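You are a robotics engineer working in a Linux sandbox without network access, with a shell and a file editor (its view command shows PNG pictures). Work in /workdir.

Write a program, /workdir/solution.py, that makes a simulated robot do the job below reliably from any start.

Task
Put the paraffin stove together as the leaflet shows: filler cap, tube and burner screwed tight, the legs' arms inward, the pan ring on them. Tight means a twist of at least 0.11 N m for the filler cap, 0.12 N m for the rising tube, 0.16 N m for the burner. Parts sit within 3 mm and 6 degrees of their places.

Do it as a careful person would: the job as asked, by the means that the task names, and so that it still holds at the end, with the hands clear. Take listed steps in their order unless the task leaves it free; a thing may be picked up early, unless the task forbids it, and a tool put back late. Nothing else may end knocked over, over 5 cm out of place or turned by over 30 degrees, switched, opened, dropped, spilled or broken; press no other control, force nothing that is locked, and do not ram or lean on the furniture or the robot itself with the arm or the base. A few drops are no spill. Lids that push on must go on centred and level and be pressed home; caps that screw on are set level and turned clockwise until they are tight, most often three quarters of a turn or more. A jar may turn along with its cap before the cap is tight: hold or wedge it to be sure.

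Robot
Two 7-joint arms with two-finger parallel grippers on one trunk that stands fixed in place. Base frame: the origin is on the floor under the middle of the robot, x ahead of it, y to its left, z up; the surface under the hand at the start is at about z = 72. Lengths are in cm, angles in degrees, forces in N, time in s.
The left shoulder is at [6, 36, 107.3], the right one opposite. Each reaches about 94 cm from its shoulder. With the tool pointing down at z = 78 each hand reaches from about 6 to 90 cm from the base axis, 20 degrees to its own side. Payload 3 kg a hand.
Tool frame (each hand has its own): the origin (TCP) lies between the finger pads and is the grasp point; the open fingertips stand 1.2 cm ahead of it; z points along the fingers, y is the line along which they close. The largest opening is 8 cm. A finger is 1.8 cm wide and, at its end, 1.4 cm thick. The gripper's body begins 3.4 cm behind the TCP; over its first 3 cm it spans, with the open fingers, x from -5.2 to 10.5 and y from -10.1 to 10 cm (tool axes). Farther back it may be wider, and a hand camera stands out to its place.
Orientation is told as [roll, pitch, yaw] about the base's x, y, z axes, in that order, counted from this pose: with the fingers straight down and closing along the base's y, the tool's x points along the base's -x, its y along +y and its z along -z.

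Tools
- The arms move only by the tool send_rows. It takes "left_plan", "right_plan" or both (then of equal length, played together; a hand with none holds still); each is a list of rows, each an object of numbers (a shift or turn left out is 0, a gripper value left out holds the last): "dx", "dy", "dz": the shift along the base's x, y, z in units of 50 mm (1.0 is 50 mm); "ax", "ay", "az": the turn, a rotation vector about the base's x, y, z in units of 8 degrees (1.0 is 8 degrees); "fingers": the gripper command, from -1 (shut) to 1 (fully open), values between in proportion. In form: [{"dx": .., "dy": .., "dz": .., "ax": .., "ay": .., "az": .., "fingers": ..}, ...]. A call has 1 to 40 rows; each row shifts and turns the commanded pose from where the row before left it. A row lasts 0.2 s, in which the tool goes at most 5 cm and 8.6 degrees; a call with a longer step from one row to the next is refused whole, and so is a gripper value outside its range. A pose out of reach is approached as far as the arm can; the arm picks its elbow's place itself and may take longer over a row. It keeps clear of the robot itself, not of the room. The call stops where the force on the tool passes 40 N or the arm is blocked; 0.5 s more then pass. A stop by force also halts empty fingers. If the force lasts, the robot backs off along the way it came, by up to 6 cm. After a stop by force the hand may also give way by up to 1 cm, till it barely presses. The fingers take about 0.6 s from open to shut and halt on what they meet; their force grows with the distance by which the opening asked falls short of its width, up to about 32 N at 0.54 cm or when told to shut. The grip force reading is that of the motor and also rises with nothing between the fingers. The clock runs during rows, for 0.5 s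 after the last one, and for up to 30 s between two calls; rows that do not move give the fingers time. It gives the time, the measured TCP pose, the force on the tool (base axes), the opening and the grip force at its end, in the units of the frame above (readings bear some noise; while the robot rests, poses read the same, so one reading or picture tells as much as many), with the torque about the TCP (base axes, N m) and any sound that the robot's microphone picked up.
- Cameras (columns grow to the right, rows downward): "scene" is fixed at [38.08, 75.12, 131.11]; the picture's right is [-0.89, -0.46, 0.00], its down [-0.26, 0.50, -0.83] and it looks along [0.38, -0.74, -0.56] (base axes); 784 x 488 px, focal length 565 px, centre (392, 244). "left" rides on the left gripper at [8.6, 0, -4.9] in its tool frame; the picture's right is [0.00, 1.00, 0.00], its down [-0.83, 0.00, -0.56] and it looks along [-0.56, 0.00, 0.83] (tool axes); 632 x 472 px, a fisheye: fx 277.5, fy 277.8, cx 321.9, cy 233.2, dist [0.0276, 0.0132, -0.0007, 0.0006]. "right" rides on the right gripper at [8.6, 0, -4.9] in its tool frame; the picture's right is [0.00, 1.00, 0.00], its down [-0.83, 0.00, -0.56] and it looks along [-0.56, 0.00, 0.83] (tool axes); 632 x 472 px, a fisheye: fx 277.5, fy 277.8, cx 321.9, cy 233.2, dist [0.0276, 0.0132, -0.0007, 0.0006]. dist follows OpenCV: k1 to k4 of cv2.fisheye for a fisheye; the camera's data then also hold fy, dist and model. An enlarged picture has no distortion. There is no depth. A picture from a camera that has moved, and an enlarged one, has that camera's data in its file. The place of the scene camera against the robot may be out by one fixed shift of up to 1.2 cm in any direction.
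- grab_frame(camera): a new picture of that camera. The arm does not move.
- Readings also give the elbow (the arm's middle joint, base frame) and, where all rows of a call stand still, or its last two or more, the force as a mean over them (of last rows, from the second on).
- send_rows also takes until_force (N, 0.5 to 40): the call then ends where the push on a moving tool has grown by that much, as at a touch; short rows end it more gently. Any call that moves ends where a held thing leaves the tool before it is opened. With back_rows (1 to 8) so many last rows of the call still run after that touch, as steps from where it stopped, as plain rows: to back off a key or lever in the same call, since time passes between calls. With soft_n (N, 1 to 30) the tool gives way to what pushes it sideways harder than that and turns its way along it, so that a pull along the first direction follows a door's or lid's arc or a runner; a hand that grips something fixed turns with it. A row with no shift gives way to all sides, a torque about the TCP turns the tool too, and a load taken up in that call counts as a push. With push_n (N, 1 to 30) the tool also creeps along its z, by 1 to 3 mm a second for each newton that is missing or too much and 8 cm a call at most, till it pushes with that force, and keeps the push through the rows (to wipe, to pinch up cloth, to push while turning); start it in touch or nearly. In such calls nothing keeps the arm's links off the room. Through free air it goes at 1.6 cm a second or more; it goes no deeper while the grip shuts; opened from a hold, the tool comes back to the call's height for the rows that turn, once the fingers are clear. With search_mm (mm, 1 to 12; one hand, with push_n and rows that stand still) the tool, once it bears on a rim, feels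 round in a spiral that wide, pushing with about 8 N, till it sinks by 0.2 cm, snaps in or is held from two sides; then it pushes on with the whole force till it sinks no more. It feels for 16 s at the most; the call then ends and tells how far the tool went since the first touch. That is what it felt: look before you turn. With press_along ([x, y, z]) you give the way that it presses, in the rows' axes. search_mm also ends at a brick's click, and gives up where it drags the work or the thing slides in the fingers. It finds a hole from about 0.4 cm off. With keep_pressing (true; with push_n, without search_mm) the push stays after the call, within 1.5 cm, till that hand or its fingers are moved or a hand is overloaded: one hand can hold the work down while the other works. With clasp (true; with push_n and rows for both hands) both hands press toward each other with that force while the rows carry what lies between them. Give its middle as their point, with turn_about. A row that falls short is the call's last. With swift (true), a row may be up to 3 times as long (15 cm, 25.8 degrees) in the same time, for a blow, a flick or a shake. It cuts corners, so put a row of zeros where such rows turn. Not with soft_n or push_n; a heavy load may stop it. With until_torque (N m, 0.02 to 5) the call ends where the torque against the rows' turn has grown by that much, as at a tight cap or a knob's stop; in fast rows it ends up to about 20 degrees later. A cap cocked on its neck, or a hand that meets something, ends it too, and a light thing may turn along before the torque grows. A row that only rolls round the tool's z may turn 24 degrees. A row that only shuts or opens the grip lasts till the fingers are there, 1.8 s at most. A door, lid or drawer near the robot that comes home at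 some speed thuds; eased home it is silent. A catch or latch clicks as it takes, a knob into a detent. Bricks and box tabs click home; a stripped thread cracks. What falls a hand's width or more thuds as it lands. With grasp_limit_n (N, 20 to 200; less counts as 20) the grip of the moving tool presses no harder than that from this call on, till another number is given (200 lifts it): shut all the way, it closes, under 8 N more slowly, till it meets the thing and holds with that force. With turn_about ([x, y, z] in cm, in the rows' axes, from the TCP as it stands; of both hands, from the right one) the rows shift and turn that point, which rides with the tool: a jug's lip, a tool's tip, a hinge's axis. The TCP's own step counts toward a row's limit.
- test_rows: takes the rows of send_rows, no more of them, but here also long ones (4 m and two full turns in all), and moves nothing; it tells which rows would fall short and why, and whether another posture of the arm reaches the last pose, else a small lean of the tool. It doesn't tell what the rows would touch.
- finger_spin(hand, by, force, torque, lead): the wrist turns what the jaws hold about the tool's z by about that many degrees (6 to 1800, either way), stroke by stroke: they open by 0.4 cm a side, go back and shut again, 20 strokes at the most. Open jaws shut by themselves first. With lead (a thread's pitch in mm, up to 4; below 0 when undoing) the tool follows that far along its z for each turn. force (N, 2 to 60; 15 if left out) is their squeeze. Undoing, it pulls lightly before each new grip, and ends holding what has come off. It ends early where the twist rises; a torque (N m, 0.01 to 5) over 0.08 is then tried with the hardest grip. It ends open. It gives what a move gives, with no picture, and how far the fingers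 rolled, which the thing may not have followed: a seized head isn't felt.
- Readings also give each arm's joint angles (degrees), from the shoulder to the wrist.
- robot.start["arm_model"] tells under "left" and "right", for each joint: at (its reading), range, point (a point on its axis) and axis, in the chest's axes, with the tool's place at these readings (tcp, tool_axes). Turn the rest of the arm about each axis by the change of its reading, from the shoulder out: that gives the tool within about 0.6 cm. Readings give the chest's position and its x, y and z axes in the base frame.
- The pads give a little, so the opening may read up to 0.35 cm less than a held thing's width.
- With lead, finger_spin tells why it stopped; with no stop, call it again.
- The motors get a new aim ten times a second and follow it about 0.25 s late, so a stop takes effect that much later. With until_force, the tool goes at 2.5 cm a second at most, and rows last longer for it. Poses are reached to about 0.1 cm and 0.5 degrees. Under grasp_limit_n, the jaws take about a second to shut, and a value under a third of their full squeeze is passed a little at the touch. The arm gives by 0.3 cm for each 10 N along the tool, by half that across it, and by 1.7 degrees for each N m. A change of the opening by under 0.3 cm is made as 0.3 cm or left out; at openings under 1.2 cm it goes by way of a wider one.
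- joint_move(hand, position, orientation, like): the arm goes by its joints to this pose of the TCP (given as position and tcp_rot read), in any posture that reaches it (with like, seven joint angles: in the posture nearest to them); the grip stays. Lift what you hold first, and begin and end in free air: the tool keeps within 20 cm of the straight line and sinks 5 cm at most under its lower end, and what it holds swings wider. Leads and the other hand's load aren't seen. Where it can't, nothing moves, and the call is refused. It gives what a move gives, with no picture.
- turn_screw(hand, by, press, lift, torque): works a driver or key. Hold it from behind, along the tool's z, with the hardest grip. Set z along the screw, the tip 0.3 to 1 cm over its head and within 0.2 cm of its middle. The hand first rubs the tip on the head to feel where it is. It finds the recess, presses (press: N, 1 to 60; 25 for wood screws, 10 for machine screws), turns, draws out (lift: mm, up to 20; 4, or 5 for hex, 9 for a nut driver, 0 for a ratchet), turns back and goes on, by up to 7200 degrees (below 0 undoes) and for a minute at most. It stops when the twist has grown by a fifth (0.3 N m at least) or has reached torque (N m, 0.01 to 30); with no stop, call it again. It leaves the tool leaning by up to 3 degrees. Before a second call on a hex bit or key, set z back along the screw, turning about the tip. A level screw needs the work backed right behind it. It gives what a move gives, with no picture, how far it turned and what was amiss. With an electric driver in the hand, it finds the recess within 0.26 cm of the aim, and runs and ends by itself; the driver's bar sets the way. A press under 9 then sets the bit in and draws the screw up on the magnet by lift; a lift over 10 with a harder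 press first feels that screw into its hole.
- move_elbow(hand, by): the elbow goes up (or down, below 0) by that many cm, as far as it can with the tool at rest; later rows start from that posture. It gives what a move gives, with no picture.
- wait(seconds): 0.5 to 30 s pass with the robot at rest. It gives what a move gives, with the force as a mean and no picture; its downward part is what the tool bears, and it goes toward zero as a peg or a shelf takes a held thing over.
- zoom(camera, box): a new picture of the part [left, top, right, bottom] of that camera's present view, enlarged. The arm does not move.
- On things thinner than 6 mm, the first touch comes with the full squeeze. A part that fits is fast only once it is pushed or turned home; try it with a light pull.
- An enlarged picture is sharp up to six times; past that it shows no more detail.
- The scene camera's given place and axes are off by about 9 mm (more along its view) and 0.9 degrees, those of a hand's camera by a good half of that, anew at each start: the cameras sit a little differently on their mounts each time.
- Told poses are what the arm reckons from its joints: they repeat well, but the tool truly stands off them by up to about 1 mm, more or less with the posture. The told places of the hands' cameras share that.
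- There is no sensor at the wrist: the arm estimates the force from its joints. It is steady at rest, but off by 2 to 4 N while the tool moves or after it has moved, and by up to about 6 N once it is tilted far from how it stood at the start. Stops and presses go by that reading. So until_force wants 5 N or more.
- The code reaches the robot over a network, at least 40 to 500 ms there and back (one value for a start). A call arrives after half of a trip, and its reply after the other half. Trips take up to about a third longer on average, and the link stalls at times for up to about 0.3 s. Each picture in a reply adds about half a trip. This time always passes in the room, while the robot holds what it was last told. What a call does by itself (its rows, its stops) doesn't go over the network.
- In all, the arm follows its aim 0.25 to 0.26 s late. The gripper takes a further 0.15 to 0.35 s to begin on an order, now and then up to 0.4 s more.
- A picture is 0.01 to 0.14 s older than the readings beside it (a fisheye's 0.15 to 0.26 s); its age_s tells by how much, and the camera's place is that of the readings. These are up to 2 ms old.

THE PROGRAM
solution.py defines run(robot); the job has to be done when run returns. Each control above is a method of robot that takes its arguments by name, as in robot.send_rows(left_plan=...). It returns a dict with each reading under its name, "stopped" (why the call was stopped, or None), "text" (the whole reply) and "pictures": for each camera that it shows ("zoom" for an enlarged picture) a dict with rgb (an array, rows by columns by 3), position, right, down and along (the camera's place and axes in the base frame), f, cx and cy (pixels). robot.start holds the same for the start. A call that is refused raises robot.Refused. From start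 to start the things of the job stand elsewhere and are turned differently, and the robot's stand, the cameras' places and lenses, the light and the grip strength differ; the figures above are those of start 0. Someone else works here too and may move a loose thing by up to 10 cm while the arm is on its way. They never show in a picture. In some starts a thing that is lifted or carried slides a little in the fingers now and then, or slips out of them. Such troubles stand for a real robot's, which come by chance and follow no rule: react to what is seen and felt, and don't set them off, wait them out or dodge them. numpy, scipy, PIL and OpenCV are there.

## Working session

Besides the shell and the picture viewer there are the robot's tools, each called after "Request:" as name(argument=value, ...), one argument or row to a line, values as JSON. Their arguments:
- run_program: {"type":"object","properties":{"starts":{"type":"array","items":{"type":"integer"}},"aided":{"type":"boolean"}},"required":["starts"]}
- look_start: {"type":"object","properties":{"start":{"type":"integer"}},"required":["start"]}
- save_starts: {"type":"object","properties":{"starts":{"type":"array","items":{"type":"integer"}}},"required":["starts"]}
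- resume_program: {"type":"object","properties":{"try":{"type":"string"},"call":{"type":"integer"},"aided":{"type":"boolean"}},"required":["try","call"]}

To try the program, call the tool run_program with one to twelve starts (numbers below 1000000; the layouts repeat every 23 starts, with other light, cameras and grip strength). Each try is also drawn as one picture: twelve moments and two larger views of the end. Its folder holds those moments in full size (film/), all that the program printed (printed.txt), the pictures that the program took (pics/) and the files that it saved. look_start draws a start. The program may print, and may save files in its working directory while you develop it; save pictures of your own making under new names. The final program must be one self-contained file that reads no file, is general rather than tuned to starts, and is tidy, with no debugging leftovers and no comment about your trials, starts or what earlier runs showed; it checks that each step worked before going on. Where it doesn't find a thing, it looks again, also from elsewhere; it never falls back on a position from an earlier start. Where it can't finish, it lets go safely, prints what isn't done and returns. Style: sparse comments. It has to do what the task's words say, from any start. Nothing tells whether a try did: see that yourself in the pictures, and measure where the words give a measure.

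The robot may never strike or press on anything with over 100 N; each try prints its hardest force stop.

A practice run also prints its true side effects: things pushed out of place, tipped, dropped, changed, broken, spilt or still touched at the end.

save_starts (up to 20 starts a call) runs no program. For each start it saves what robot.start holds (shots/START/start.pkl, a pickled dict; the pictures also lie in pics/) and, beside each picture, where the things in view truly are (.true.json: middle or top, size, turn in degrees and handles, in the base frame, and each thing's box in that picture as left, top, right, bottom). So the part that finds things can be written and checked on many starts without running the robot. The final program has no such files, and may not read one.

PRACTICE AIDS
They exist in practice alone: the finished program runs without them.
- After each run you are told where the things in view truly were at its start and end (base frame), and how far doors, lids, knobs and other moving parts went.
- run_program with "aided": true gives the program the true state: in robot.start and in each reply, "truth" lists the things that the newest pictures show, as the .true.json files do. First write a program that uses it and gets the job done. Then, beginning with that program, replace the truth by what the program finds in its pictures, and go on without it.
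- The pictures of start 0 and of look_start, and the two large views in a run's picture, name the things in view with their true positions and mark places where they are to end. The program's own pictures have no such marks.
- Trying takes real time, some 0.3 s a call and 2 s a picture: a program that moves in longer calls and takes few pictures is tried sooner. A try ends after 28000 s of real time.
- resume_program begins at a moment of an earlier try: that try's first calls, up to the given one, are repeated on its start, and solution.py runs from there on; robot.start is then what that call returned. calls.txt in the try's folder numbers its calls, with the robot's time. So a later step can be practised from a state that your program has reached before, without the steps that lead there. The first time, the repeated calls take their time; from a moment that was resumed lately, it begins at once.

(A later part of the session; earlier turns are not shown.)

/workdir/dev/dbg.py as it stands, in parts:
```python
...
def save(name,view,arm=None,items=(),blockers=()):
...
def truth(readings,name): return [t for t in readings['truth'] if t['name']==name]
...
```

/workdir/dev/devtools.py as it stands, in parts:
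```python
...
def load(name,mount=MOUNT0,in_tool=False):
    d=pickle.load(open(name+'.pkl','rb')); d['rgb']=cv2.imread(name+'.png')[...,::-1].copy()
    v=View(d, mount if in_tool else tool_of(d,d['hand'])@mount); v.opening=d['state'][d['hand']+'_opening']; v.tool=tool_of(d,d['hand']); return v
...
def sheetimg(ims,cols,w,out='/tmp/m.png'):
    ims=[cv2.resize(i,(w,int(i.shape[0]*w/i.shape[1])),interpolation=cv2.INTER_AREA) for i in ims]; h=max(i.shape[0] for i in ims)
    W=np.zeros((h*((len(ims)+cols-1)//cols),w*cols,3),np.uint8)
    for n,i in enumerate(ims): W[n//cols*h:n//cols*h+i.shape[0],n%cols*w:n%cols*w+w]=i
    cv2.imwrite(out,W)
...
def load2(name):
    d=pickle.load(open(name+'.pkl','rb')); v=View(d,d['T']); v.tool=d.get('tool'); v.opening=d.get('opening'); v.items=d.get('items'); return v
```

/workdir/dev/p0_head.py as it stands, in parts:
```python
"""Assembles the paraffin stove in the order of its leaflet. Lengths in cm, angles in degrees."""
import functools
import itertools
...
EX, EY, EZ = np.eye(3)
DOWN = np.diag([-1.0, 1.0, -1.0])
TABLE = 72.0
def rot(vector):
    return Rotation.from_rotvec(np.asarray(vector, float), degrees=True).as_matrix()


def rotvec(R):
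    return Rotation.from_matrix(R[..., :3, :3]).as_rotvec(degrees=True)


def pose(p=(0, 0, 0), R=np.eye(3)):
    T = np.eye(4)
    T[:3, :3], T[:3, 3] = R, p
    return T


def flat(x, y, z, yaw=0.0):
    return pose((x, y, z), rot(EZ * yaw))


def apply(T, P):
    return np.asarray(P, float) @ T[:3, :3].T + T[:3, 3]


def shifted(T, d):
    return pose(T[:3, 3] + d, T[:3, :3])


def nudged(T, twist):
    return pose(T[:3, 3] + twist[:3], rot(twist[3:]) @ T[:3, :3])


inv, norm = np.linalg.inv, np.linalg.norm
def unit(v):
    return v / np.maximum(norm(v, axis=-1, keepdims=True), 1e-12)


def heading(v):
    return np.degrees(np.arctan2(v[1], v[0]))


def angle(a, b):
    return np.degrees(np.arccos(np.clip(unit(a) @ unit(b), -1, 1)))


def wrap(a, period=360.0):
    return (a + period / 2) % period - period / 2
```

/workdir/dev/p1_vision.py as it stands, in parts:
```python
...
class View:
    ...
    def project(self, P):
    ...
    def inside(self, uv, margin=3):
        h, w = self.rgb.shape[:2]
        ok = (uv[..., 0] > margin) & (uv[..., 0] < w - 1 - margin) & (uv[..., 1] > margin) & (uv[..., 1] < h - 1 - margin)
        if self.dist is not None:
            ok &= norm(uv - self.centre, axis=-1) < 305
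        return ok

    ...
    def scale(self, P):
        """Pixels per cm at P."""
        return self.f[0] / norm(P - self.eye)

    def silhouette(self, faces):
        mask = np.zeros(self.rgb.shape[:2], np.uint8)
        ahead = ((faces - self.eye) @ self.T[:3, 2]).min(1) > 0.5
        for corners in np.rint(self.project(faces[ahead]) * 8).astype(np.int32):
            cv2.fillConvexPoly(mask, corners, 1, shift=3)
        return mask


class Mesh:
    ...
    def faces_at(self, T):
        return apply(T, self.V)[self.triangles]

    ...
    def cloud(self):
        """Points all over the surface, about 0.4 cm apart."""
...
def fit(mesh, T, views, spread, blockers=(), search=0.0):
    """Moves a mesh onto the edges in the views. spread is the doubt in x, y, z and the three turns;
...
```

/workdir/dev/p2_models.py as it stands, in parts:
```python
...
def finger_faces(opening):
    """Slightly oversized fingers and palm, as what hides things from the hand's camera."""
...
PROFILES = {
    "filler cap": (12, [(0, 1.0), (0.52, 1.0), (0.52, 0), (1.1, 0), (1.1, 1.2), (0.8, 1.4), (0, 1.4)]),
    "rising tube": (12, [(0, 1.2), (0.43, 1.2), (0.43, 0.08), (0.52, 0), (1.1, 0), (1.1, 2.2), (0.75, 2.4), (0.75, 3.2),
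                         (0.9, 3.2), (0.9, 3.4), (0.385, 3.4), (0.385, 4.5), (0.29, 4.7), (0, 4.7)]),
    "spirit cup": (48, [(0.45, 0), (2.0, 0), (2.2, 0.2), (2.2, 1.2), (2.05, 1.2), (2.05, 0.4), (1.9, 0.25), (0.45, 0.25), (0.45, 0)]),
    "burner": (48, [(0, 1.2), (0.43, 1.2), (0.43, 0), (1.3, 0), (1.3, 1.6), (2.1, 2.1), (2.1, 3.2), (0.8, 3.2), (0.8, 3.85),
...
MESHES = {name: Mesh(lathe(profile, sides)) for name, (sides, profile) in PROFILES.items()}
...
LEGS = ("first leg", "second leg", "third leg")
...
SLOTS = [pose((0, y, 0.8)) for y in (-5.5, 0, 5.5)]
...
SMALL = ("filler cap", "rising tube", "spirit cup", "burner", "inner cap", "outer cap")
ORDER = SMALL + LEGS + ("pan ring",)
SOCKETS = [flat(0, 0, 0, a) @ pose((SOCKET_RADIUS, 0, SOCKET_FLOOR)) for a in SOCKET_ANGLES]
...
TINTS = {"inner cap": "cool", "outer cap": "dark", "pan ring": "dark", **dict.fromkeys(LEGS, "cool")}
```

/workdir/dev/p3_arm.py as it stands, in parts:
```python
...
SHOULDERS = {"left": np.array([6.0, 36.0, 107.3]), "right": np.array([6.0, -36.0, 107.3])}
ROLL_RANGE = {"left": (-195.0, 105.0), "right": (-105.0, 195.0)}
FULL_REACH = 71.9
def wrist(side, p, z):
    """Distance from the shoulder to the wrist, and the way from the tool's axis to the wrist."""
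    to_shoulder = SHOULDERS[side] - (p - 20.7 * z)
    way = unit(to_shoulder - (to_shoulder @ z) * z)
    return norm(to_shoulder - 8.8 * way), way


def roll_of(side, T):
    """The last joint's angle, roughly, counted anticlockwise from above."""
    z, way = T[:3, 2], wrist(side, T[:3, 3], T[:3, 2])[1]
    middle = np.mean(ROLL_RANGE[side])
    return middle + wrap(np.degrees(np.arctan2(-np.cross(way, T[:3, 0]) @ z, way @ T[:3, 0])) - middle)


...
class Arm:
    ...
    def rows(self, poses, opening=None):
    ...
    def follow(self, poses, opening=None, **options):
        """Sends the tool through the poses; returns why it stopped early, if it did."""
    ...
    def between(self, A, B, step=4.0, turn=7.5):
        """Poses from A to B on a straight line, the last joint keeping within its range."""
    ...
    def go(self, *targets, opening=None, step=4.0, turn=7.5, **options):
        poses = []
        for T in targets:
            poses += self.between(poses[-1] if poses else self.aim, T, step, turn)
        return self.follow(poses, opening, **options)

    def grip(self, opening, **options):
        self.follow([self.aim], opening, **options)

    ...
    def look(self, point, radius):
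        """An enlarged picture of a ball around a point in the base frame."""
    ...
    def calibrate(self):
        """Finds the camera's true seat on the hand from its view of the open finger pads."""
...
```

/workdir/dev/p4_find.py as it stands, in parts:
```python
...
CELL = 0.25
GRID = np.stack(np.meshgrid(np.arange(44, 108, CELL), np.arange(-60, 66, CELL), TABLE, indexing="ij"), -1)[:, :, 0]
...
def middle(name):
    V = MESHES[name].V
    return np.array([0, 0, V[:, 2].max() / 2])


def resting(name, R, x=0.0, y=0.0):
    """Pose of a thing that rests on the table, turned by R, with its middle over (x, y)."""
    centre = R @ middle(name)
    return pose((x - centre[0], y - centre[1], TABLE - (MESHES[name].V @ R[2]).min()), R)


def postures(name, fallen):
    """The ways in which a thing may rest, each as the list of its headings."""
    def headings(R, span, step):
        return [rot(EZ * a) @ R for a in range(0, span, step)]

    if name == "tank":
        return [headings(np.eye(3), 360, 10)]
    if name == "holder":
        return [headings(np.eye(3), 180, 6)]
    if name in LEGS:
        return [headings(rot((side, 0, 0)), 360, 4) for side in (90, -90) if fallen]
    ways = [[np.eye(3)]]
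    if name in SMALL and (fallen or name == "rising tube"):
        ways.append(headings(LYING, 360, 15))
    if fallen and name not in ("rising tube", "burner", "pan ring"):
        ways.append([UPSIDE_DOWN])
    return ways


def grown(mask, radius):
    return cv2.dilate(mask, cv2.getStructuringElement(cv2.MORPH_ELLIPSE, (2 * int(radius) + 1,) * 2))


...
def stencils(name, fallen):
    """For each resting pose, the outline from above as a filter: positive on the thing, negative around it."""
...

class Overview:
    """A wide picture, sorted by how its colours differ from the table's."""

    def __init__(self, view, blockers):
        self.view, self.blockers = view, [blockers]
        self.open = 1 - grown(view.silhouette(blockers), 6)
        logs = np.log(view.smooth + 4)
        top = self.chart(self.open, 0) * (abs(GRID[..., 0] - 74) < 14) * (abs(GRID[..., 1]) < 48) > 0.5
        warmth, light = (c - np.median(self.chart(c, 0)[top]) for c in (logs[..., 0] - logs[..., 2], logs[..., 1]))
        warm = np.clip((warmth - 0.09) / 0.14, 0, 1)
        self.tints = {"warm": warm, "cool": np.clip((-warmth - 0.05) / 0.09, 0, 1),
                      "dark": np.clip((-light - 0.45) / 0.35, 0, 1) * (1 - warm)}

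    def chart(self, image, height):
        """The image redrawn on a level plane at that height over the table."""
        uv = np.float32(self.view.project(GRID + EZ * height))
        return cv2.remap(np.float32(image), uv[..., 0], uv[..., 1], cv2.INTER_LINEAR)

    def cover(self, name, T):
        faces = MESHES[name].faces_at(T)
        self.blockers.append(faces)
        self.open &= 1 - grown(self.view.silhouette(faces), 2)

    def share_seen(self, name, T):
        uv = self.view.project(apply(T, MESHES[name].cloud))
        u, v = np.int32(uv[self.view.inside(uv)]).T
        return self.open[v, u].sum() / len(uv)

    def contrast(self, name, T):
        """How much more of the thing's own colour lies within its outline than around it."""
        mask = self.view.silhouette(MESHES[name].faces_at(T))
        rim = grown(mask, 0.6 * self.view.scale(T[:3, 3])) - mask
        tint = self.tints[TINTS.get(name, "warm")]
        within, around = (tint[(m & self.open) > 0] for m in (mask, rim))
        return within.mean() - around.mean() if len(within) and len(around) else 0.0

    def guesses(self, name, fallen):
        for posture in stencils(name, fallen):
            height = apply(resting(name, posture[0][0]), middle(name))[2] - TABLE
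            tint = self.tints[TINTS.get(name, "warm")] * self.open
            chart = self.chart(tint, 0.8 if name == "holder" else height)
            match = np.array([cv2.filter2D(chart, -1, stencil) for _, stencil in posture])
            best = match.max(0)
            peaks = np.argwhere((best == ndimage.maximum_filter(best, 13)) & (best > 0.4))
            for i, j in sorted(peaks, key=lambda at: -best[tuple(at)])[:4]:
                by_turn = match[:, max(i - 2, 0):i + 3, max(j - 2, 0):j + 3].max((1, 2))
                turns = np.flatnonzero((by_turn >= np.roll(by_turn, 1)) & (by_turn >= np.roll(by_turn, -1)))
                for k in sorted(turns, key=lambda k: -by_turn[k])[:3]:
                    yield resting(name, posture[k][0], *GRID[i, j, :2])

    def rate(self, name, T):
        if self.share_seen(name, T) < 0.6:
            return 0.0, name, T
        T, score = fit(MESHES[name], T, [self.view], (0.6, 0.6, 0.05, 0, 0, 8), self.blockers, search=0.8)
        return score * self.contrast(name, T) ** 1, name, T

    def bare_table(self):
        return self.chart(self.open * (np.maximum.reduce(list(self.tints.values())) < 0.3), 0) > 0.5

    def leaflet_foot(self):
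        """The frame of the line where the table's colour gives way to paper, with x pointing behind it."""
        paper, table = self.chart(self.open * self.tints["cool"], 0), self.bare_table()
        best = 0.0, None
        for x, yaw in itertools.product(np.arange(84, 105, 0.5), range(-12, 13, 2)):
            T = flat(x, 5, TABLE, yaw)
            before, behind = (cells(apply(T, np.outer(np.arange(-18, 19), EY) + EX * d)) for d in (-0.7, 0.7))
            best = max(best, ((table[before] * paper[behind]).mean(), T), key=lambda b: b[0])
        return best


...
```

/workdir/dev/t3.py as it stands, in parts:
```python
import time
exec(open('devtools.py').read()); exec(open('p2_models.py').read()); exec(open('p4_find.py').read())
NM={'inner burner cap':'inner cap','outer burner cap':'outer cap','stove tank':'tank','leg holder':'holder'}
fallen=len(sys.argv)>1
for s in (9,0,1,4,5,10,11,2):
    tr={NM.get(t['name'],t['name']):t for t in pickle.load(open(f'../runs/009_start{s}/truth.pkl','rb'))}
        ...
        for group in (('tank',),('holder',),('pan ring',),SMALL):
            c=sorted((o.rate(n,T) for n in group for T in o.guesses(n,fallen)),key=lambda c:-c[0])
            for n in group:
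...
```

```bash
cd /workdir/dev; python3 - <<'E'
s=open('p4_find.py').read()
a=s.index('class Overview:'); b=s.index('    def bare_table')
s=s[:a]+'''class Overview:
    """A wide picture, sorted by how its colours differ from the table's."""

    def __init__(self, view, fingers):
        self.view, self.fingers, self.known = view, fingers, {}
        self.clear = 1 - grown(view.silhouette(fingers), 6)
        logs = np.log(view.smooth + 4)
        top = self.chart(self.clear, 0) * (abs(GRID[..., 0] - 74) < 14) * (abs(GRID[..., 1]) < 48) > 0.5
        warmth, light = (c - np.median(self.chart(c, 0)[top]) for c in (logs[..., 0] - logs[..., 2], logs[..., 1]))
        warm = np.clip((warmth - 0.09) / 0.14, 0, 1)
        self.tints = {"warm": warm, "cool": np.clip((-warmth - 0.05) / 0.09, 0, 1),
                      "dark": np.clip((-light - 0.45) / 0.35, 0, 1) * (1 - warm)}

    def chart(self, image, height):
        """The image redrawn on a level plane at that height over the table."""
        uv = np.float32(self.view.project(GRID + EZ * height))
        return cv2.remap(np.float32(image), uv[..., 0], uv[..., 1], cv2.INTER_LINEAR)

    def cover(self, name, T):
        faces = MESHES[name].faces_at(T)
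        self.known[name] = faces, grown(self.view.silhouette(faces), 2)

    def blockers(self, name):
        return [self.fingers] + [faces for other, (faces, _) in self.known.items() if other != name]

    def open_for(self, name):
        masks = [mask for other, (_, mask) in self.known.items() if other != name]
        return self.clear & (1 - np.maximum.reduce(masks)) if masks else self.clear

    def share_seen(self, name, T):
        uv = self.view.project(apply(T, MESHES[name].cloud))
        u, v = np.int32(uv[self.view.inside(uv)]).T
        return self.open_for(name)[v, u].sum() / len(uv)

    def contrast(self, name, T):
        """How much more of the thing's own colour lies within its outline than around it."""
        mask, seen = self.view.silhouette(MESHES[name].faces_at(T)), self.open_for(name)
        rim = grown(mask, 0.6 * self.view.scale(T[:3, 3])) - mask
        within, around = (self.tints[TINTS.get(name, "warm")][(m & seen) > 0] for m in (mask, rim))
        return within.mean() - around.mean() if len(within) and len(around) else 0.0

    def refit(self, name, T, search=0.8):
        T, score = fit(MESHES[name], T, [self.view], (0.6, 0.6, 0.05, 0, 0, 6), self.blockers(name), search)
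        return score * self.contrast(name, T), name, T

    def guesses(self, name, fallen):
        """Rated poses in which the thing could be what the picture shows."""
        tint = self.tints[TINTS.get(name, "warm")] * self.open_for(name)
        for posture in stencils(name, fallen):
            height = apply(resting(name, posture[0][0]), middle(name))[2] - TABLE
            chart = self.chart(tint, 0.8 if name == "holder" else height)
            match = np.array([cv2.filter2D(chart, -1, stencil) for _, stencil in posture])
            best = match.max(0)
            peaks = np.argwhere((best == ndimage.maximum_filter(best, 13)) & (best > max(0.35, best.max() - 0.35)))
            for i, j in sorted(peaks, key=lambda at: -best[tuple(at)])[:4]:
                T = resting(name, posture[match[:, i, j].argmax()][0], *GRID[i, j, :2])
                if self.share_seen(name, T) < 0.6:
                    continue
                guess = self.refit(name, T, 1.5 if name == "tank" else 0.8)
                yield guess
                if len(posture) > 1:
                    turns = [resting(name, R, *apply(guess[2], middle(name))[:2]) for R, _ in posture]
                    score = np.array([self.contrast(name, T) for T in turns])
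                    tops = np.flatnonzero((score >= np.roll(score, 1)) & (score >= np.roll(score, -1)))
                    for k in sorted(tops, key=lambda k: -score[k])[:3]:
                        yield self.refit(name, turns[k])

'''+s[b:]
s=s.replace('self.open *','self.clear *')
open('p4_find.py','w').write(s)
s=open('t3.py').read().replace("(o.rate(n,T) for n in group for T in o.guesses(n,fallen))","(g for n in group for g in o.guesses(n,fallen))").replace("in (9,0,1,4,5,10,11,2)","in (9,0,1,5,2)")
open('t3.py','w').write(s)
E
python3 t3.py
cat > p5_plan.py <<'E'
# ---------------------------------------------------------------- choosing grips and ways

SCREWED = ("filler cap", "rising tube", "burner")
BITES = {"filler cap": (0.7, 2.13), "rising tube": (1.8, 2.13), "spirit cup": (0.7, 4.4), "burner": (3.0, 4.2),
         "inner cap": (0.7, 2.5), "outer cap": (1.0, 3.6)}
TILTS = (0, 15, -15, 25, -25, 35, -35, 45, -45, 55, -55, 90, -90, 135, -135, 180)
PAD_CORNERS = np.array([(x, 0, 1.25) for x in (-0.88, 0.88)])
BACK_OFF = 5.0
SPIN_RADIUS = 12.6

Plan = collections.namedtuple("Plan", "cost side grip width start goal")


def holds(name):
    """Where the fingers may take a thing: a frame whose y is the closing line, the width there and a cost."""
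    if name in SMALL:
        return [(pose((0, 0, BITES[name][0])), BITES[name][1], 0.0)]
    if name == "pan ring":
        return [(flat(0, 5.6, 0.4, turn), 1.41, 0.0) for turn in (0, 180)]
    if name == "tank":
        return [(S @ flat(out, 0, 2.8, turn), 1.1, out) for S in SOCKETS for out in (0.28, 0.8) for turn in (0, 180)]
    return ([(flat(0, 0, 14.6, turn), 0.4, 0.0) for turn in (0, 180)]
            + [(flat(0, 0, z, turn), 1.0, 2.0) for turn in (90, 270) for z in (12.0, 9.0)])


def spins(name, T):
    """The poses that the thing can't be told from, as far as their y is level."""
    if name not in SMALL and name != "pan ring":
        return [T]
    step = 30 if PROFILES[name][0] == 12 else 15
    turned = [T @ flat(0, 0, 0, a) for a in range(0, 360, step)]
    limit = max(0.1, min(abs(S[2, 1]) for S in turned) + 0.01)
    return [S for S in turned if abs(S[2, 1]) < limit]


def hand_boxes(opening, swept=0.0):
    boxes = [((-3.2, -10.3, -11), (3.2, 10.3, -3.4)), ((0, -2.4, -9), (11.5, 2.4, -4.1)),
             ((-5.4, -3, -9), (0, 3, -4.3)), ((-5, -5, -25), (5, 5, -9))]
    for x, near, far, back, tip in ((1.1, 1.0, 2.7, -3.4, -1.8), (1.0, 0.7, 2.1, -1.8, -0.6), (0.88, 0, 1.45, -0.6, 1.25)):
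        boxes += [((-x, opening / 2 + near, back), (x, opening / 2 + far, tip)),
                  ((-x, -opening / 2 - far, back), (x, -opening / 2 - near, tip))]
    return np.array(boxes) - [(0, 0, swept), (0, 0, 0)]


def box_gaps(T, boxes, cloud):
    local = np.float32(apply(inv(T), cloud))
    local = local[((local > boxes[:, 0].min(0) - 3) & (local < boxes[:, 1].max(0) + 3)).all(1), None]
    outside = np.maximum(np.maximum(np.float32(boxes[:, 0]) - local, local - np.float32(boxes[:, 1])), 0)
    return np.sqrt((outside * outside).sum(-1).min(0, initial=9.0))


class Room:
    """The table and a cloud of points on all that a hand must keep clear of."""

    def __init__(self, cloud):
        self.cloud, self.tree = cloud, cKDTree(cloud)

    def gaps(self, side, T, boxes):
        """Clearance of the forearm and of each of the hand's boxes, from the things and from the table."""
        joint = T[:3, 3] - 20.7 * T[:3, 2]
        length, way = wrist(side, T[:3, 3], T[:3, 2])
        across = np.cross(way, T[:3, 2])
        joint = joint + 8.8 * way
        rise = 0.5 * np.sqrt(max(0.0, 1 - (length / FULL_REACH) ** 2))
        forearm = unit(unit(SHOULDERS[side] - joint) + EZ * rise)
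        balls = np.array([joint + a * forearm + b * across for a in (0, 8, 16, 24) for b in (-4, 4)])
        things = np.r_[self.tree.query(balls)[0].min() - 6, box_gaps(T, boxes, self.cloud)]
        lowest = apply(T, boxes.mean(1))[:, 2] - (boxes[:, 1] - boxes[:, 0]) / 2 @ abs(T[2, :3])
        return things, np.r_[balls[:, 2].min() - 6, lowest] - TABLE

    def cost(self, side, T, boxes):
        """How awkward a pose is for the arm; infinite where it can't be taken."""
        spare = FULL_REACH - wrist(side, T[:3, 3], T[:3, 2])[0]
        low, high = ROLL_RANGE[side]
        play = min(roll_of(side, T) - low, high - roll_of(side, T))
        if spare < 1.2 or play < 0:
            return np.inf
        things, table = self.gaps(side, T, boxes)
        if min(things[:5].min(), table[:5].min()) < 0.5 or min(things.min(), table.min()) < 0.08:
            return np.inf
        near = np.r_[np.minimum(things, table)[:5] / 2.5, things[5:] / 0.8]
        return ((np.clip(1 - near, 0, 1) ** 2).sum() * 2 + 2 * max(0, 1 - spare / 6) ** 2 + max(0, 1 - play / 50) ** 2
                + abs(roll_of(side, T)) / 400 + (angle(T[:3, 2], -EZ) / 45) ** 2)


def raised(name, grip, T):
    """The grip, moved up just enough for the fingertips to clear what the thing rests on in the pose T."""
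    up = T[2, :3]
    height = (apply(grip, PAD_CORNERS) @ up).min() - (MESHES[name].V @ up).min()
    return shifted(grip, up * max(0.0, (0.12 if name in LEGS else 0.17) - height))


def plans(name, T, goals, here, there, tilts=TILTS):
    """The ways to take a thing at T and put it at one of the goals, best first."""
    found, own = [], MESHES[name].cloud
    starts, ends = spins(name, T), [S for goal in goals for S in spins(name, goal)]
    for (hold, width, extra), tilt in itertools.product(holds(name), tilts):
        grip = hold @ pose(R=rot(EY * tilt) @ DOWN)
        from_above = [[S for S in poses if (S @ grip)[2, 2] < -0.55] for poses in (starts, ends)]
        if not all(from_above):
            continue
        for poses in from_above:
            grip = raised(name, grip, poses[0])
        if box_gaps(grip, hand_boxes(width + 0.6, BACK_OFF), own).min() < 0.12:
            continue
        taking, leaving = hand_boxes(width + 1.4, BACK_OFF), hand_boxes(width + 0.8, BACK_OFF)
        for side in SHOULDERS:
            picks = [(here.cost(side, S @ grip, taking), S) for S in from_above[0]]
            picks = [p for p in picks if p[0] < np.inf]
            places = [(there.cost(side, S @ grip, leaving), S) for S in from_above[1]] if picks else []
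            pairs = [(a + b + extra + abs(roll_of(side, A @ grip) - roll_of(side, B @ grip)) / 300, A, B)
                     for a, A in sorted(picks, key=first)[:4] for b, B in sorted(places, key=first)[:4] if b < np.inf]
            found += [Plan(cost, side, grip, width, A, B) for cost, A, B in sorted(pairs, key=first)[:2]]
    return sorted(found, key=first)


def first(items):
    return items[0]


def strain(side, P):
    """By how much an arm with its fingers straight down would reach past its easy range at the points P."""
    return np.maximum(norm(P[..., :2] - SHOULDERS[side][:2], axis=-1) - 73, 0)


def view_pose(point, distance, elevation, azimuth):
    """The tool's pose from which its camera looks straight at a point."""
    R = rot(EZ * azimuth) @ rot(EY * (elevation - 55.8)) @ DOWN
    return pose(np.array(point) - R @ (distance * np.array([-0.562, 0, 0.827]) + (8.6, 0, -4.9)), R)


E
sed -i 's/^import functools/import collections\nimport functools/' p0_head.py
```

```text
9 0 1s fill 0/31 risi 56/25 spir 67/43 burn 68/56 inne 65/24 oute 79/11
9 1 2s tank 62/47 hold 74/0 fill 74/-0 risi 62/63 spir 49/48 burn 79/45 inne 56/18 oute 86/0 wall 0.73 101.5 6
9 2 2s tank 45/41 hold 50/7 pan 69/0 fill 73/12 risi 0/25 spir 0/35 burn 0/45
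0 0 1s fill 75/27 risi 62/39 spir 0/54 burn 81/41 inne 75/19 oute 87/0
0 1 2s tank 67/54 hold 55/13 fill 80/24 risi 0/27 spir 60/49 burn 86/44 inne 55/23 wall 0.84 100.5 0
0 2 2s hold 75/22 pan 77/0 fill 0/27 risi 0/25
1 0 2s tank 0/34 fill 88/26 risi 70/31 spir 63/21 burn 0/44 inne 68/22 oute 73/0
1 1 2s tank 64/52 hold 58/4 pan 58/0 fill 69/13 risi 0/36 spir 66/46 burn 82/41 inne 69/0 oute 82/0 wall 0.83 95.0 2
1 2 2s hold 61/19 pan 62/0 fill 0/48 risi 0/30 spir 0/26 burn 0/23
5 0 2s tank 44/36 fill 70/35 risi 68/34 spir 58/46 burn 76/46 inne 65/17 oute 83/0
5 1 2s tank 0/45 hold 39/12 pan 71/0 fill 75/32 risi 60/23 spir 0/31 burn 0/26 inne 60/21 oute 85/11 wall 0.78 99.5 -8
5 2 2s hold 64/17 pan 69/0 fill 0/43 risi 0/26
2 0 1s tank 0/30 fill 86/32 risi 72/33 spir 67/50 burn 82/59 inne 67/10 oute 83/0
2 1 2s tank 68/53 hold 71/11 pan 56/0 fill 72/33 risi 68/37 spir 66/40 burn 85/46 inne 74/29 oute 87/11 wall 0.92 99.0 -6
2 2 2s hold 66/22 pan 82/0 fill 0/31 risi 0/26 spir 0/21 inne 0/29
```

```bash
cd /workdir/dev; cat > t4.py <<'E'
exec(open('devtools.py').read()); exec(open('p2_models.py').read()); exec(open('p4_find.py').read())
ims=[]
for s in (5,):
    t=[t for t in pickle.load(open(f'../runs/009_start{s}/truth.pkl','rb')) if t['name']=='stove tank'][0]
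    Tt=flat(t['centre'][0],t['centre'][1],72,t['yaw'])@pose((-.64,-.85,0))
    v=load2(f'../runs/009_start{s}/z1'); o=Overview(v,apply(v.tool,finger_faces(8)))
    print(s,[(round(q,2),np.round((T[:2,3]-Tt[:2,3]),1).tolist(),round(wrap(heading(T[:3,0])-t['yaw']))) for q,_,T in o.guesses('tank',False)])
    print(np.round([o.contrast('tank',Tt@flat(0,0,0,a)) for a in range(0,360,10)],2))
    ims=[np.dstack([np.uint8(o.tints[k]*255)]*3)[100:450,100:600] for k in('warm','cool')]+[v.rgb[100:450,100:600,::-1]]
sheetimg(ims,3,450)
E
python3 t4.py
```

```text
5 [(np.float32(0.3), [0.1, 0.0], -64), (np.float32(0.44), [0.1, 0.0], -120), (np.float32(0.45), [0.1, 0.0], 121), (np.float32(0.3), [0.1, 0.0], -64)]
[0.7  0.58 0.58 0.59 0.6  0.57 0.58 0.58 0.63 0.61 0.6  0.58 0.68 0.6  0.59 0.59 0.59 0.58 0.55 0.56 0.58 0.58 0.59 0.58 0.68 0.61 0.59 0.58 0.58 0.57 0.59 0.56 0.59
 0.6  0.59 0.55]
```

View /tmp/m.png

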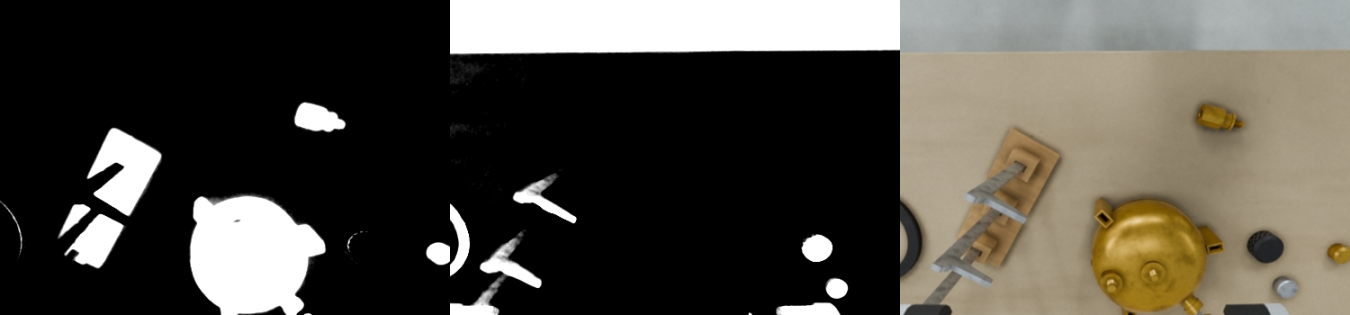

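```bash
cd /workdir/dev; sed -i 's/headings(np.eye(3), 360, 10)/headings(np.eye(3), 360, 4)/' p4_find.py
python3 - <<'E'
s=open('p3_arm.py').read()
s=s.replace('''    def grip(self, opening, **options):''','''    def settle(self, target):
        """Takes out the last fraction of a millimetre that the joints' friction leaves."""
        for _ in range(3):
            miss = np.r_[target[:3, 3] - self.T[:3, 3], rotvec(target[:3, :3] @ self.T[:3, :3].T)]
            if norm(miss[:2]) < 0.03 and norm(miss[3:]) < 0.3:
                break
            self.follow([nudged(self.aim, 0.8 * miss)])

    def can_reach(self, *targets):
        poses = [self.aim]
        for T in targets:
            poses += self.between(poses[-1], T, 25, 60)
        return "fall short" not in self.robot.test_rows(**{f"{self.side}_plan": self.rows(poses[1:41])})["text"]

    def grip(self, opening, **options):''')
open('p3_arm.py','w').write(s)
E
cat > p6_bench.py <<'E'
# ---------------------------------------------------------------- what is known of the table

THINGS = ("tank", "holder") + ORDER
PARKED = {"left": pose((48, 46, 104), DOWN), "right": pose((48, -46, 104), DOWN)}
OUTLOOKS = [[(76, 33, 74, 0), (76, 3, 74, 0), (76, -28, 74, 0)],
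            [(72, 44, 70, 20), (72, 18, 66, -25), (72, -12, 66, 25), (72, -38, 70, -20)],
            [(80, 26, 62, 25), (66, 26, 84, 0), (66, 0, 84, -20), (80, -4, 62, 30), (66, -24, 84, 0)]]


class Trouble(Exception):
    """A step didn't go as planned; it may be tried again."""


class Bench:
    def __init__(self, robot):
        readings = dict(robot.start)
        self.arms = {side: Arm(robot, side, readings) for side in SHOULDERS}
        self.loose, self.mounted = {}, {}
        self.bare = np.zeros(GRID.shape[:2], bool)
        self.leaflet = 0.0, flat(92, 0, TABLE)
        self.held = None
        self.rounds = 0

    def poses(self):
        known = dict(self.loose)
        if "tank" in known:
            known.update({name: known["tank"] @ T for name, T in self.mounted.items()})
        return known

    def missing(self):
        return [name for name in THINGS if name not in self.loose and name not in self.mounted
                and not (self.held and self.held.name == name)]

    def room(self, *without):
        board = np.array([(0.4 * h, y, h) for h in range(0, 28) for y in range(-70, 50)], float)
        return Room(np.concatenate([apply(self.leaflet[1], board)] + [
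            apply(T, MESHES[name].cloud) for name, T in self.poses().items() if name not in without]))

    def blockers(self, arm, name):
        faces = [arm.blockers()] + [MESHES[other].faces_at(T) for other, T in self.poses().items() if other != name]
        if self.held and self.held.name != name:
            faces.append(MESHES[self.held.name].faces_at(self.held.T))
        return faces

    def margin(self):
        """For each cell of the grid, how far it lies inside the usable part of the table."""
        labels, _ = ndimage.label(ndimage.binary_opening(self.bare, iterations=3))
        top = np.argwhere(labels == np.bincount(labels[labels > 0]).argmax())
        inside = cv2.fillConvexPoly(np.zeros(labels.shape, np.uint8), cv2.convexHull(np.int32(top[:, ::-1])), 1) > 0
        inside &= (apply(inv(self.leaflet[1]), GRID)[..., 0] < 0) & (GRID[..., 1] > -50)
        return ndimage.distance_transform_edt(inside) * CELL

    # moving about

    def way(self, arm, goal, opening, lowest=0.0):
        """Two corners that take the hand up, across and down to the goal, as low as is safe."""
        room, boxes, start = self.room(), hand_boxes(opening), arm.aim
        base = max(start[2, 3], goal[2, 3], lowest)
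        for level in base + np.arange(0, 25, 1.5):
            A, B = (shifted(T, EZ * (level - T[2, 3])) for T in (start, goal))
            if all(self.passes(room, arm, T, boxes) for T in arm.between(A, B, 1.5, 10)):
                return A, B
        raise Trouble("there is no clear way")

    def passes(self, room, arm, T, boxes):
        if min(gaps.min() for gaps in room.gaps(arm.side, T, boxes)) < 0.9:
            return False
        if not self.held:
            return True
        load = apply(T @ self.held.H, MESHES[self.held.name].cloud[::3])
        return load[:, 2].min() > TABLE + 0.9 and room.tree.query(load, distance_upper_bound=1.0)[0].min() > 0.9

    def travel(self, arm, goal, opening=None, lowest=0.0):
        for other in self.arms.values():
            if other is not arm and norm(other.aim[:3, 3] - PARKED[other.side][:3, 3]) > 2:
                self.move(other, PARKED[other.side], 8, TABLE + 24)
        self.move(arm, goal, opening, lowest)

    def move(self, arm, goal, opening=None, lowest=0.0):
        A, B = self.way(arm, goal, max(arm.opening, opening or 0), lowest)
        stopped = arm.go(A, step=2.5) if norm(A - arm.aim) > 0.1 else None
        stopped = stopped or arm.go(B, shifted(goal, EZ * min(3, B[2, 3] - goal[2, 3])), opening=opening, step=3)
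        stopped = stopped or (arm.go(goal, step=1.5) if B[2, 3] > goal[2, 3] + 0.01 else None)
        off = inv(goal) @ arm.T
        if stopped or norm(off[:3, 3]) > 0.8 or norm(rotvec(off)) > 3:
            raise Trouble(stopped or f"the {arm.side} hand fell short")

    # looking

    def inspect(self, arm, name, T, spread=(0.4, 0.4, 0.06, 0, 0, 3), search=0.6):
        """Looks closely at a thing near the pose T; returns its pose and how well that matches."""
        view = arm.look(apply(T, middle(name)), extent(name) + 0.4 + search)
        return fit(MESHES[name], T, [view], spread, self.blockers(arm, name), search)

    def survey(self):
        """Looks over the table, each time from other places, till every thing is found."""
        for _ in range(2 * len(OUTLOOKS)):
            for x, y, elevation, azimuth in OUTLOOKS[self.rounds % len(OUTLOOKS)]:
                if self.rounds and not self.missing():
                    break
                self.scan(self.arms["left" if y > -2 else "right"], (x, y), elevation, azimuth, self.rounds > 0)
            self.rounds += 1
            if not self.missing():
                return
        raise Trouble("not found: " + ", ".join(self.missing()))

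    def scan(self, arm, place, elevation=74, azimuth=0, fallen=False):
        """Checks the known things in a wide picture and looks for the others. Tells whether anything has changed."""
        point = np.array([*place, TABLE])
        self.travel(arm, view_pose(point, 42, elevation, azimuth), 8, TABLE + 24)
        seen, before = Overview(arm.look(point, 26), arm.blockers()), dict(self.loose)
        for name, T in self.poses().items():
            seen.cover(name, T)
        for name, T in before.items():
            if name in self.loose and not self.in_holder(name) and seen.share_seen(name, T) > 0.7:
                rating, _, there = seen.refit(name, T)
                if rating < 0.22 or norm(apply(there, middle(name)) - apply(T, middle(name))) > 0.45:
                    self.forget(name)
        for name in set(seen.known) - set(self.poses()):
            del seen.known[name]
        for group in (["tank"], ["holder"], ["pan ring"], SMALL, LEGS):
            self.identify(arm, seen, [name for name in group if name in self.missing()], fallen)
            if "holder" in group and "holder" in self.loose:
                self.check_slots(arm, seen)
        self.bare |= seen.bare_table()
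        if self.leaflet[0] < 0.6:
            self.leaflet = max(self.leaflet, seen.leaflet_foot(), key=first)
        return any(self.loose.get(name) is not before.get(name) for name in THINGS)

    def forget(self, name):
        for leg in LEGS:
            if name == "holder" and self.in_holder(leg):
                del self.loose[leg]
        self.loose.pop(name, None)

    def in_holder(self, name):
        return name in LEGS and name in self.loose and self.loose[name][2, 2] > 0.95 and any(
            norm(apply(self.loose["holder"], S[:3, 3]) - self.loose[name][:3, 3]) < 1 for S in SLOTS if "holder" in self.loose)

    def identify(self, arm, seen, names, fallen):
        names = names[:1] if names and names[0] in LEGS else names
        guesses = sorted((g for name in names for g in seen.guesses(name, fallen) if g[0] > 0.25), key=first, reverse=True)
        while guesses:
            centre = apply(guesses[0][2], middle(guesses[0][1]))
            close = [norm((apply(T, middle(name)) - centre)[:2]) < 2.5 for _, name, T in guesses]
            rivals = list(itertools.compress(guesses, close))[:6]
            view, rated = arm.look(centre, max(extent(name) for _, name, _ in rivals) + 1.2), []
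            for _, name, T in rivals:
                tilt = 0 if abs(T[2, 2]) > 0.9 else 3
                T, score = fit(MESHES[name], T, [view], (0.3, 0.3, 0.06, tilt, tilt, 8), seen.blockers(name), 0.4)
                rated.append((score * (1 + seen.contrast(name, T)), score, name, T))
            _, score, name, T = max(rated, key=first)
            if score > SURE.get(name, 0.6):
                self.loose[name] = T
                seen.cover(name, T)
            guesses = [g for g, c in zip(guesses, close) if not c and g[1] not in self.loose]

    def free_slots(self):
        slots = [self.loose["holder"] @ S for S in SLOTS]
        return [S for S in slots if all(norm(S[:3, 3] - self.loose[leg][:3, 3]) > 1.5 for leg in LEGS if leg in self.loose)]

    def check_slots(self, arm, seen):
        for S in self.free_slots():
            names = [name for name in LEGS if name in self.missing()]
            if not names or not seen.view.inside(seen.view.project(apply(S, (0, 0, 16))), 30):
                continue
            name, spread = names[0], (0.08, 0.08, 0.06, 1.5, 1.5, 2)
            view = arm.look(apply(S, middle(name)), 8.5)
            tries = [fit(MESHES[name], S @ flat(0, 0, 0, turn) @ pose(R=rot((lean, 0, 0))), [view], spread, seen.blockers(name))
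                     for turn in (0, 180) for lean in (-2, 0, 2)]
            T, score = max(tries, key=lambda t: t[1])
            if score > SURE.get(name, 0.6):
                self.loose[name] = T
                seen.cover(name, T)


SURE = {"tank": 0.55, "holder": 0.5, "pan ring": 0.5}


def extent(name):
    return min(norm(MESHES[name].V - middle(name), axis=1).max(), 8.5)


E
cat > e7.py <<'E'
def run(robot):
    b=Bench(robot); setup(b)
    for a in b.arms.values(): a.calibrate()
    b.survey()
    report(b); print('leaflet',b.leaflet[0],b.leaflet[1][0,3],'rounds',b.rounds)
E
cat >> dbg.py <<'E'
import time
NM={'inner cap':'inner burner cap','outer cap':'outer burner cap','tank':'stove tank','holder':'leg holder',**dict.fromkeys(LEGS,'stove leg')}
RD={}
def true_of(name,T):
    off={'tank':(.64,.85,4),**dict.fromkeys(LEGS,(-1.45,0,8))}.get(name,middle(name))
    p=apply(T,off); c=[t for t in RD['r'].get('truth',[]) if t['name']==NM.get(name,name)]
    if not c: return None
    t=min(c,key=lambda t:norm(t['centre']-p)); return t,p-t['centre']
def err(name,T):
    r=true_of(name,T)
    if r is None: return ''
    t,e=r; s='e(%.0f,%.0f,%.0f)'%tuple(e*10)
    if name in LEGS or name=='tank': s+='y%.0f'%wrap(heading(T[:3,0])-t['yaw'])
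    return s
def report(b):
    print('; '.join(f"{n.split()[0]} {err(n,T)}" for n,T in b.poses().items()))
_fit=fit; FITS=[]
def fit(mesh,T,views,spread,blockers=(),search=0.0):
    r=_fit(mesh,T,views,spread,blockers,search); FITS.append((mesh,views,blockers,r)); del FITS[:-40]; return r
def snap(tag,k=-1):
    mesh,views,bl,(T,s)=FITS[k]; n=[n for n,m in MESHES.items() if m is mesh][0]
    for i,v in enumerate(views): save(f"{tag}{'_%d'%i if i else ''}",v,None,[(n,T)],bl)
def setup(b):
    RD['r']=b.arms['left'].readings
    class D(dict):
        def __setitem__(s,n,T):
            ks=[k for k,f in enumerate(FITS) if f[3][0] is T]
            if ks and RD.get('verbose',1):
                print(f"  {n} {FITS[ks[-1]][3][1]:.2f} {err(n,T)}",end=''); RD['n']=RD.get('n',0)+1; snap(f"s{RD['n']:03d}_{n.split()[0]}",ks[-1])
            dict.__setitem__(s,n,T)
    b.loose=D(b.loose)
E
cat > mk.sh <<'E'
cd /workdir/dev; cat p0_head.py p1_vision.py p2_models.py p3_arm.py p4_find.py p5_plan.py p6_bench.py "$@" > ../solution.py; python3 -c "exec(open('/workdir/solution.py').read())"
E
sh mk.sh dbg.py e7.py
```

```text
(no output)
```

Request:
run_program(
  starts=[5,9,4],
  aided=true,
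)

```text
start 5: the program crashed; ended at 21 s after 21 calls; force stops 0; side effects: none; picture: runs/010_start5/film.png
truly, at the start (base frame, cm): stove tank middle [80.6, 9.8, 76.0], turned 14.0 degrees; stove leg middle [70.4, -3.3, 80.8], turned -120.0 degrees; stove leg middle [75.2, -6.0, 80.8], turned -120.0 degrees; stove leg middle [79.9, -8.8, 80.8], turned -120.0 degrees; pan ring middle [78.9, -24.2, 72.4], turned 47.0 degrees; spirit cup middle [87.3, 45.1, 72.6], turned 43.0 degrees; inner burner cap middle [85.8, 26.6, 72.6], turned -109.0 degrees; outer burner cap middle [80.3, 23.3, 72.9], turned 107.0 degrees; filler cap middle [81.2, 32.5, 72.7], turned -110.0 degrees; rising tube middle [65.4, 16.4, 73.1], turned 75.0 degrees; burner middle [75.6, 49.2, 74.0], turned -2.0 degrees; leg holder middle [74.6, -7.4, 73.8], turned -120.0 degrees
truly, at the end (base frame, cm): stove tank middle [80.6, 9.8, 76.0], turned 14.0 degrees; stove leg middle [70.4, -3.3, 80.8], turned -120.0 degrees; stove leg middle [75.2, -6.0, 80.8], turned -120.0 degrees; stove leg middle [79.9, -8.8, 80.8], turned -120.0 degrees; pan ring middle [78.9, -24.2, 72.4], turned 47.0 degrees; spirit cup middle [87.3, 45.1, 72.6], turned 43.0 degrees; inner burner cap middle [85.8, 26.6, 72.6], turned -109.0 degrees; outer burner cap middle [80.3, 23.3, 72.9], turned 107.0 degrees; filler cap middle [81.2, 32.5, 72.7], turned -110.0 degrees; rising tube middle [65.4, 16.4, 73.1], turned 75.0 degrees; burner middle [75.6, 49.2, 74.0], turned -2.0 degrees; leg holder middle [74.6, -7.4, 73.8], turned -120.0 degrees; sheave middle [66.5, -56.5, 72.8], turned -90.0 degrees; sheave middle [66.5, -66.5, 72.8], turned -90.0 degrees; middle plate middle [77.0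, -59.3, 73.6], turned -90.0 degrees
  tank 0.77 e(1,0,-0)y0  outer cap 0.91 e(0,-0,-0)  burner 0.80 e(0,-0,-0)  inner cap 0.91 e(1,0,0)  filler cap 0.94 e(1,-0,-0)  rising tube 0.88 e(1,0,-1)  spirit cup 0.75 e(-0,1,-0)Traceback (most recent call last):
  File "<frozen runpy>", line 203, in _run_module_as_main
  File "<frozen runpy>", line 88, in _run_code
  File "solution.py", line 1051, in run
    b.survey()
    ~~~~~~~~^^
  File "solution.py", line 906, in survey
    self.scan(self.arms["left" if y > -2 else "right"], (x, y), elevation, azimuth, self.rounds > 0)
    ~~~~~~~~~^^^^^^^^^^^^^^^^^^^^^^^^^^^^^^^^^^^^^^^^^^^^^^^^^^^^^^^^^^^^^^^^^^^^^^^^^^^^^^^^^^^^^^^
  File "solution.py", line 915, in scan
    self.travel(arm, view_pose(point, 42, elevation, azimuth), 8, TABLE + 24)
    ~~~~~~~~~~~^^^^^^^^^^^^^^^^^^^^^^^^^^^^^^^^^^^^^^^^^^^^^^^^^^^^^^^^^^^^^^
  File "solution.py", line 882, in travel
    self.move(arm, goal, opening, lowest)
    ~~~~~~~~~^^^^^^^^^^^^^^^^^^^^^^^^^^^^
  File "solution.py", line 891, in move
    raise Trouble(stopped or f"the {arm.side} hand fell short")
<run_path>.Trouble: the left hand fell short

start 9: the program crashed; ended at 15 s after 20 calls; force stops 0; side effects: none; picture: runs/010_start9/film.png
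truly, at the start (base frame, cm): stove tank middle [78.5, -1.6, 76.0], turned 35.0 degrees; stove leg middle [68.8, -22.5, 80.8], turned -69.0 degrees; stove leg middle [74.0, -20.5, 80.8], turned -69.0 degrees; stove leg middle [79.2, -18.6, 80.8], turned -69.0 degrees; pan ring middle [76.1, -42.0, 72.4], turned 62.0 degrees; spirit cup middle [66.5, 19.4, 72.6], turned -21.0 degrees; inner burner cap middle [74.0, 29.6, 72.6], turned -99.0 degrees; outer burner cap middle [63.6, 7.2, 72.9], turned -101.0 degrees; filler cap middle [63.1, -1.0, 72.7], turned -153.0 degrees; rising tube middle [63.1, 27.5, 73.1], turned 10.0 degrees; burner middle [83.7, 16.7, 74.0], turned 178.0 degrees; leg holder middle [74.8, -21.8, 73.8], turned -70.0 degrees
truly, at the end (base frame, cm): stove tank middle [78.5, -1.6, 76.0], turned 35.0 degrees; stove leg middle [68.8, -22.5, 80.8], turned -69.0 degrees; stove leg middle [74.0, -20.5, 80.8], turned -69.0 degrees; stove leg middle [79.2, -18.6, 80.8], turned -69.0 degrees; pan ring middle [76.1, -42.0, 72.4], turned 62.0 degrees; spirit cup middle [66.5, 19.4, 72.6], turned -21.0 degrees; inner burner cap middle [74.0, 29.6, 72.6], turned -99.0 degrees; outer burner cap middle [63.6, 7.2, 72.9], turned -101.0 degrees; filler cap middle [63.1, -1.0, 72.7], turned -153.0 degrees; rising tube middle [63.1, 27.5, 73.1], turned 10.0 degrees; burner middle [83.7, 16.7, 74.0], turned 178.0 degrees; leg holder middle [74.8, -21.8, 73.8], turned -70.0 degrees; sheave middle [66.5, -71.5, 72.8], turned -90.0 degrees
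  outer cap 0.94 e(1,2,-0)  filler cap 0.92 e(1,2,0)  burner 0.92 e(1,2,-0)  spirit cup 0.74 e(0,1,-0)  inner cap 0.90 e(0,1,0)  rising tube 0.91 e(-0,0,-1)Traceback (most recent call last):
  File "<frozen runpy>", line 203, in _run_module_as_main
  File "<frozen runpy>", line 88, in _run_code
  File "solution.py", line 1051, in run
    b.survey()
    ~~~~~~~~^^
  File "solution.py", line 906, in survey
    self.scan(self.arms["left" if y > -2 else "right"], (x, y), elevation, azimuth, self.rounds > 0)
    ~~~~~~~~~^^^^^^^^^^^^^^^^^^^^^^^^^^^^^^^^^^^^^^^^^^^^^^^^^^^^^^^^^^^^^^^^^^^^^^^^^^^^^^^^^^^^^^^
  File "solution.py", line 915, in scan
    self.travel(arm, view_pose(point, 42, elevation, azimuth), 8, TABLE + 24)
    ~~~~~~~~~~~^^^^^^^^^^^^^^^^^^^^^^^^^^^^^^^^^^^^^^^^^^^^^^^^^^^^^^^^^^^^^^
  File "solution.py", line 882, in travel
    self.move(arm, goal, opening, lowest)
    ~~~~~~~~~^^^^^^^^^^^^^^^^^^^^^^^^^^^^
  File "solution.py", line 891, in move
    raise Trouble(stopped or f"the {arm.side} hand fell short")
<run_path>.Trouble: the left hand fell short

start 4: the program crashed; ended at 23 s after 21 calls; force stops 0; side effects: none; picture: runs/010_start4/film.png
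truly, at the start (base frame, cm): stove tank middle [80.7, 6.8, 76.0], turned -88.0 degrees; stove leg middle [75.3, -6.1, 80.8], turned -83.0 degrees; stove leg middle [80.8, -5.4, 80.8], turned -83.0 degrees; stove leg middle [86.2, -4.8, 80.8], turned -83.0 degrees; pan ring middle [79.4, -20.3, 72.4], turned 94.0 degrees; spirit cup middle [87.0, 45.2, 72.6], turned 107.0 degrees; inner burner cap middle [79.9, 18.5, 72.6], turned 93.0 degrees; outer burner cap middle [74.6, 43.5, 72.9], turned 57.0 degrees; filler cap middle [68.6, 26.3, 72.7], turned -149.0 degrees; rising tube middle [74.0, 19.9, 73.1], turned -129.0 degrees; burner middle [78.8, 32.0, 74.0], turned 104.0 degrees; leg holder middle [81.2, -6.8, 73.8], turned -83.0 degrees
truly, at the end (base frame, cm): stove tank middle [80.7, 6.8, 76.0], turned -88.0 degrees; stove leg middle [75.3, -6.1, 80.8], turned -83.0 degrees; stove leg middle [80.8, -5.4, 80.8], turned -83.0 degrees; stove leg middle [86.2, -4.8, 80.8], turned -83.0 degrees; pan ring middle [79.4, -20.3, 72.4], turned 94.0 degrees; spirit cup middle [87.0, 45.2, 72.6], turned 107.0 degrees; inner burner cap middle [79.9, 18.5, 72.6], turned 93.0 degrees; outer burner cap middle [74.6, 43.5, 72.9], turned 57.0 degrees; filler cap middle [68.6, 26.3, 72.7], turned -149.0 degrees; rising tube middle [74.0, 19.9, 73.1], turned -129.0 degrees; burner middle [78.8, 32.0, 74.0], turned 104.0 degrees; leg holder middle [81.2, -6.8, 73.8], turned -83.0 degrees; sheave middle [66.5, -56.5, 72.8], turned -90.0 degrees; sheave middle [66.5, -66.5, 72.8], turned -90.0 degrees; leaflet middle [106.9, 11.8, 85.3], turned -98.0 degrees; middle plate middle [77.0, -59.3, 73.6], turned -90.0 degrees
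  tank 0.69 e(-9,16,0)y120  outer cap 0.95 e(-1,-0,0)  burner 0.94 e(-1,-1,-0)  filler cap 0.84 e(-1,-0,0)  spirit cup 0.75 e(-1,-0,-0)  inner cap 0.93 e(-0,-1,0)  rising tube 0.89 e(-1,-1,-0)Traceback (most recent call last):
  File "<frozen runpy>", line 203, in _run_module_as_main
  File "<frozen runpy>", line 88, in _run_code
  File "solution.py", line 1051, in run
    b.survey()
    ~~~~~~~~^^
  File "solution.py", line 906, in survey
    self.scan(self.arms["left" if y > -2 else "right"], (x, y), elevation, azimuth, self.rounds > 0)
    ~~~~~~~~~^^^^^^^^^^^^^^^^^^^^^^^^^^^^^^^^^^^^^^^^^^^^^^^^^^^^^^^^^^^^^^^^^^^^^^^^^^^^^^^^^^^^^^^
  File "solution.py", line 915, in scan
    self.travel(arm, view_pose(point, 42, elevation, azimuth), 8, TABLE + 24)
    ~~~~~~~~~~~^^^^^^^^^^^^^^^^^^^^^^^^^^^^^^^^^^^^^^^^^^^^^^^^^^^^^^^^^^^^^^
  File "solution.py", line 882, in travel
    self.move(arm, goal, opening, lowest)
    ~~~~~~~~~^^^^^^^^^^^^^^^^^^^^^^^^^^^^
  File "solution.py", line 891, in move
    raise Trouble(stopped or f"the {arm.side} hand fell short")
<run_path>.Trouble: the left hand fell short
```

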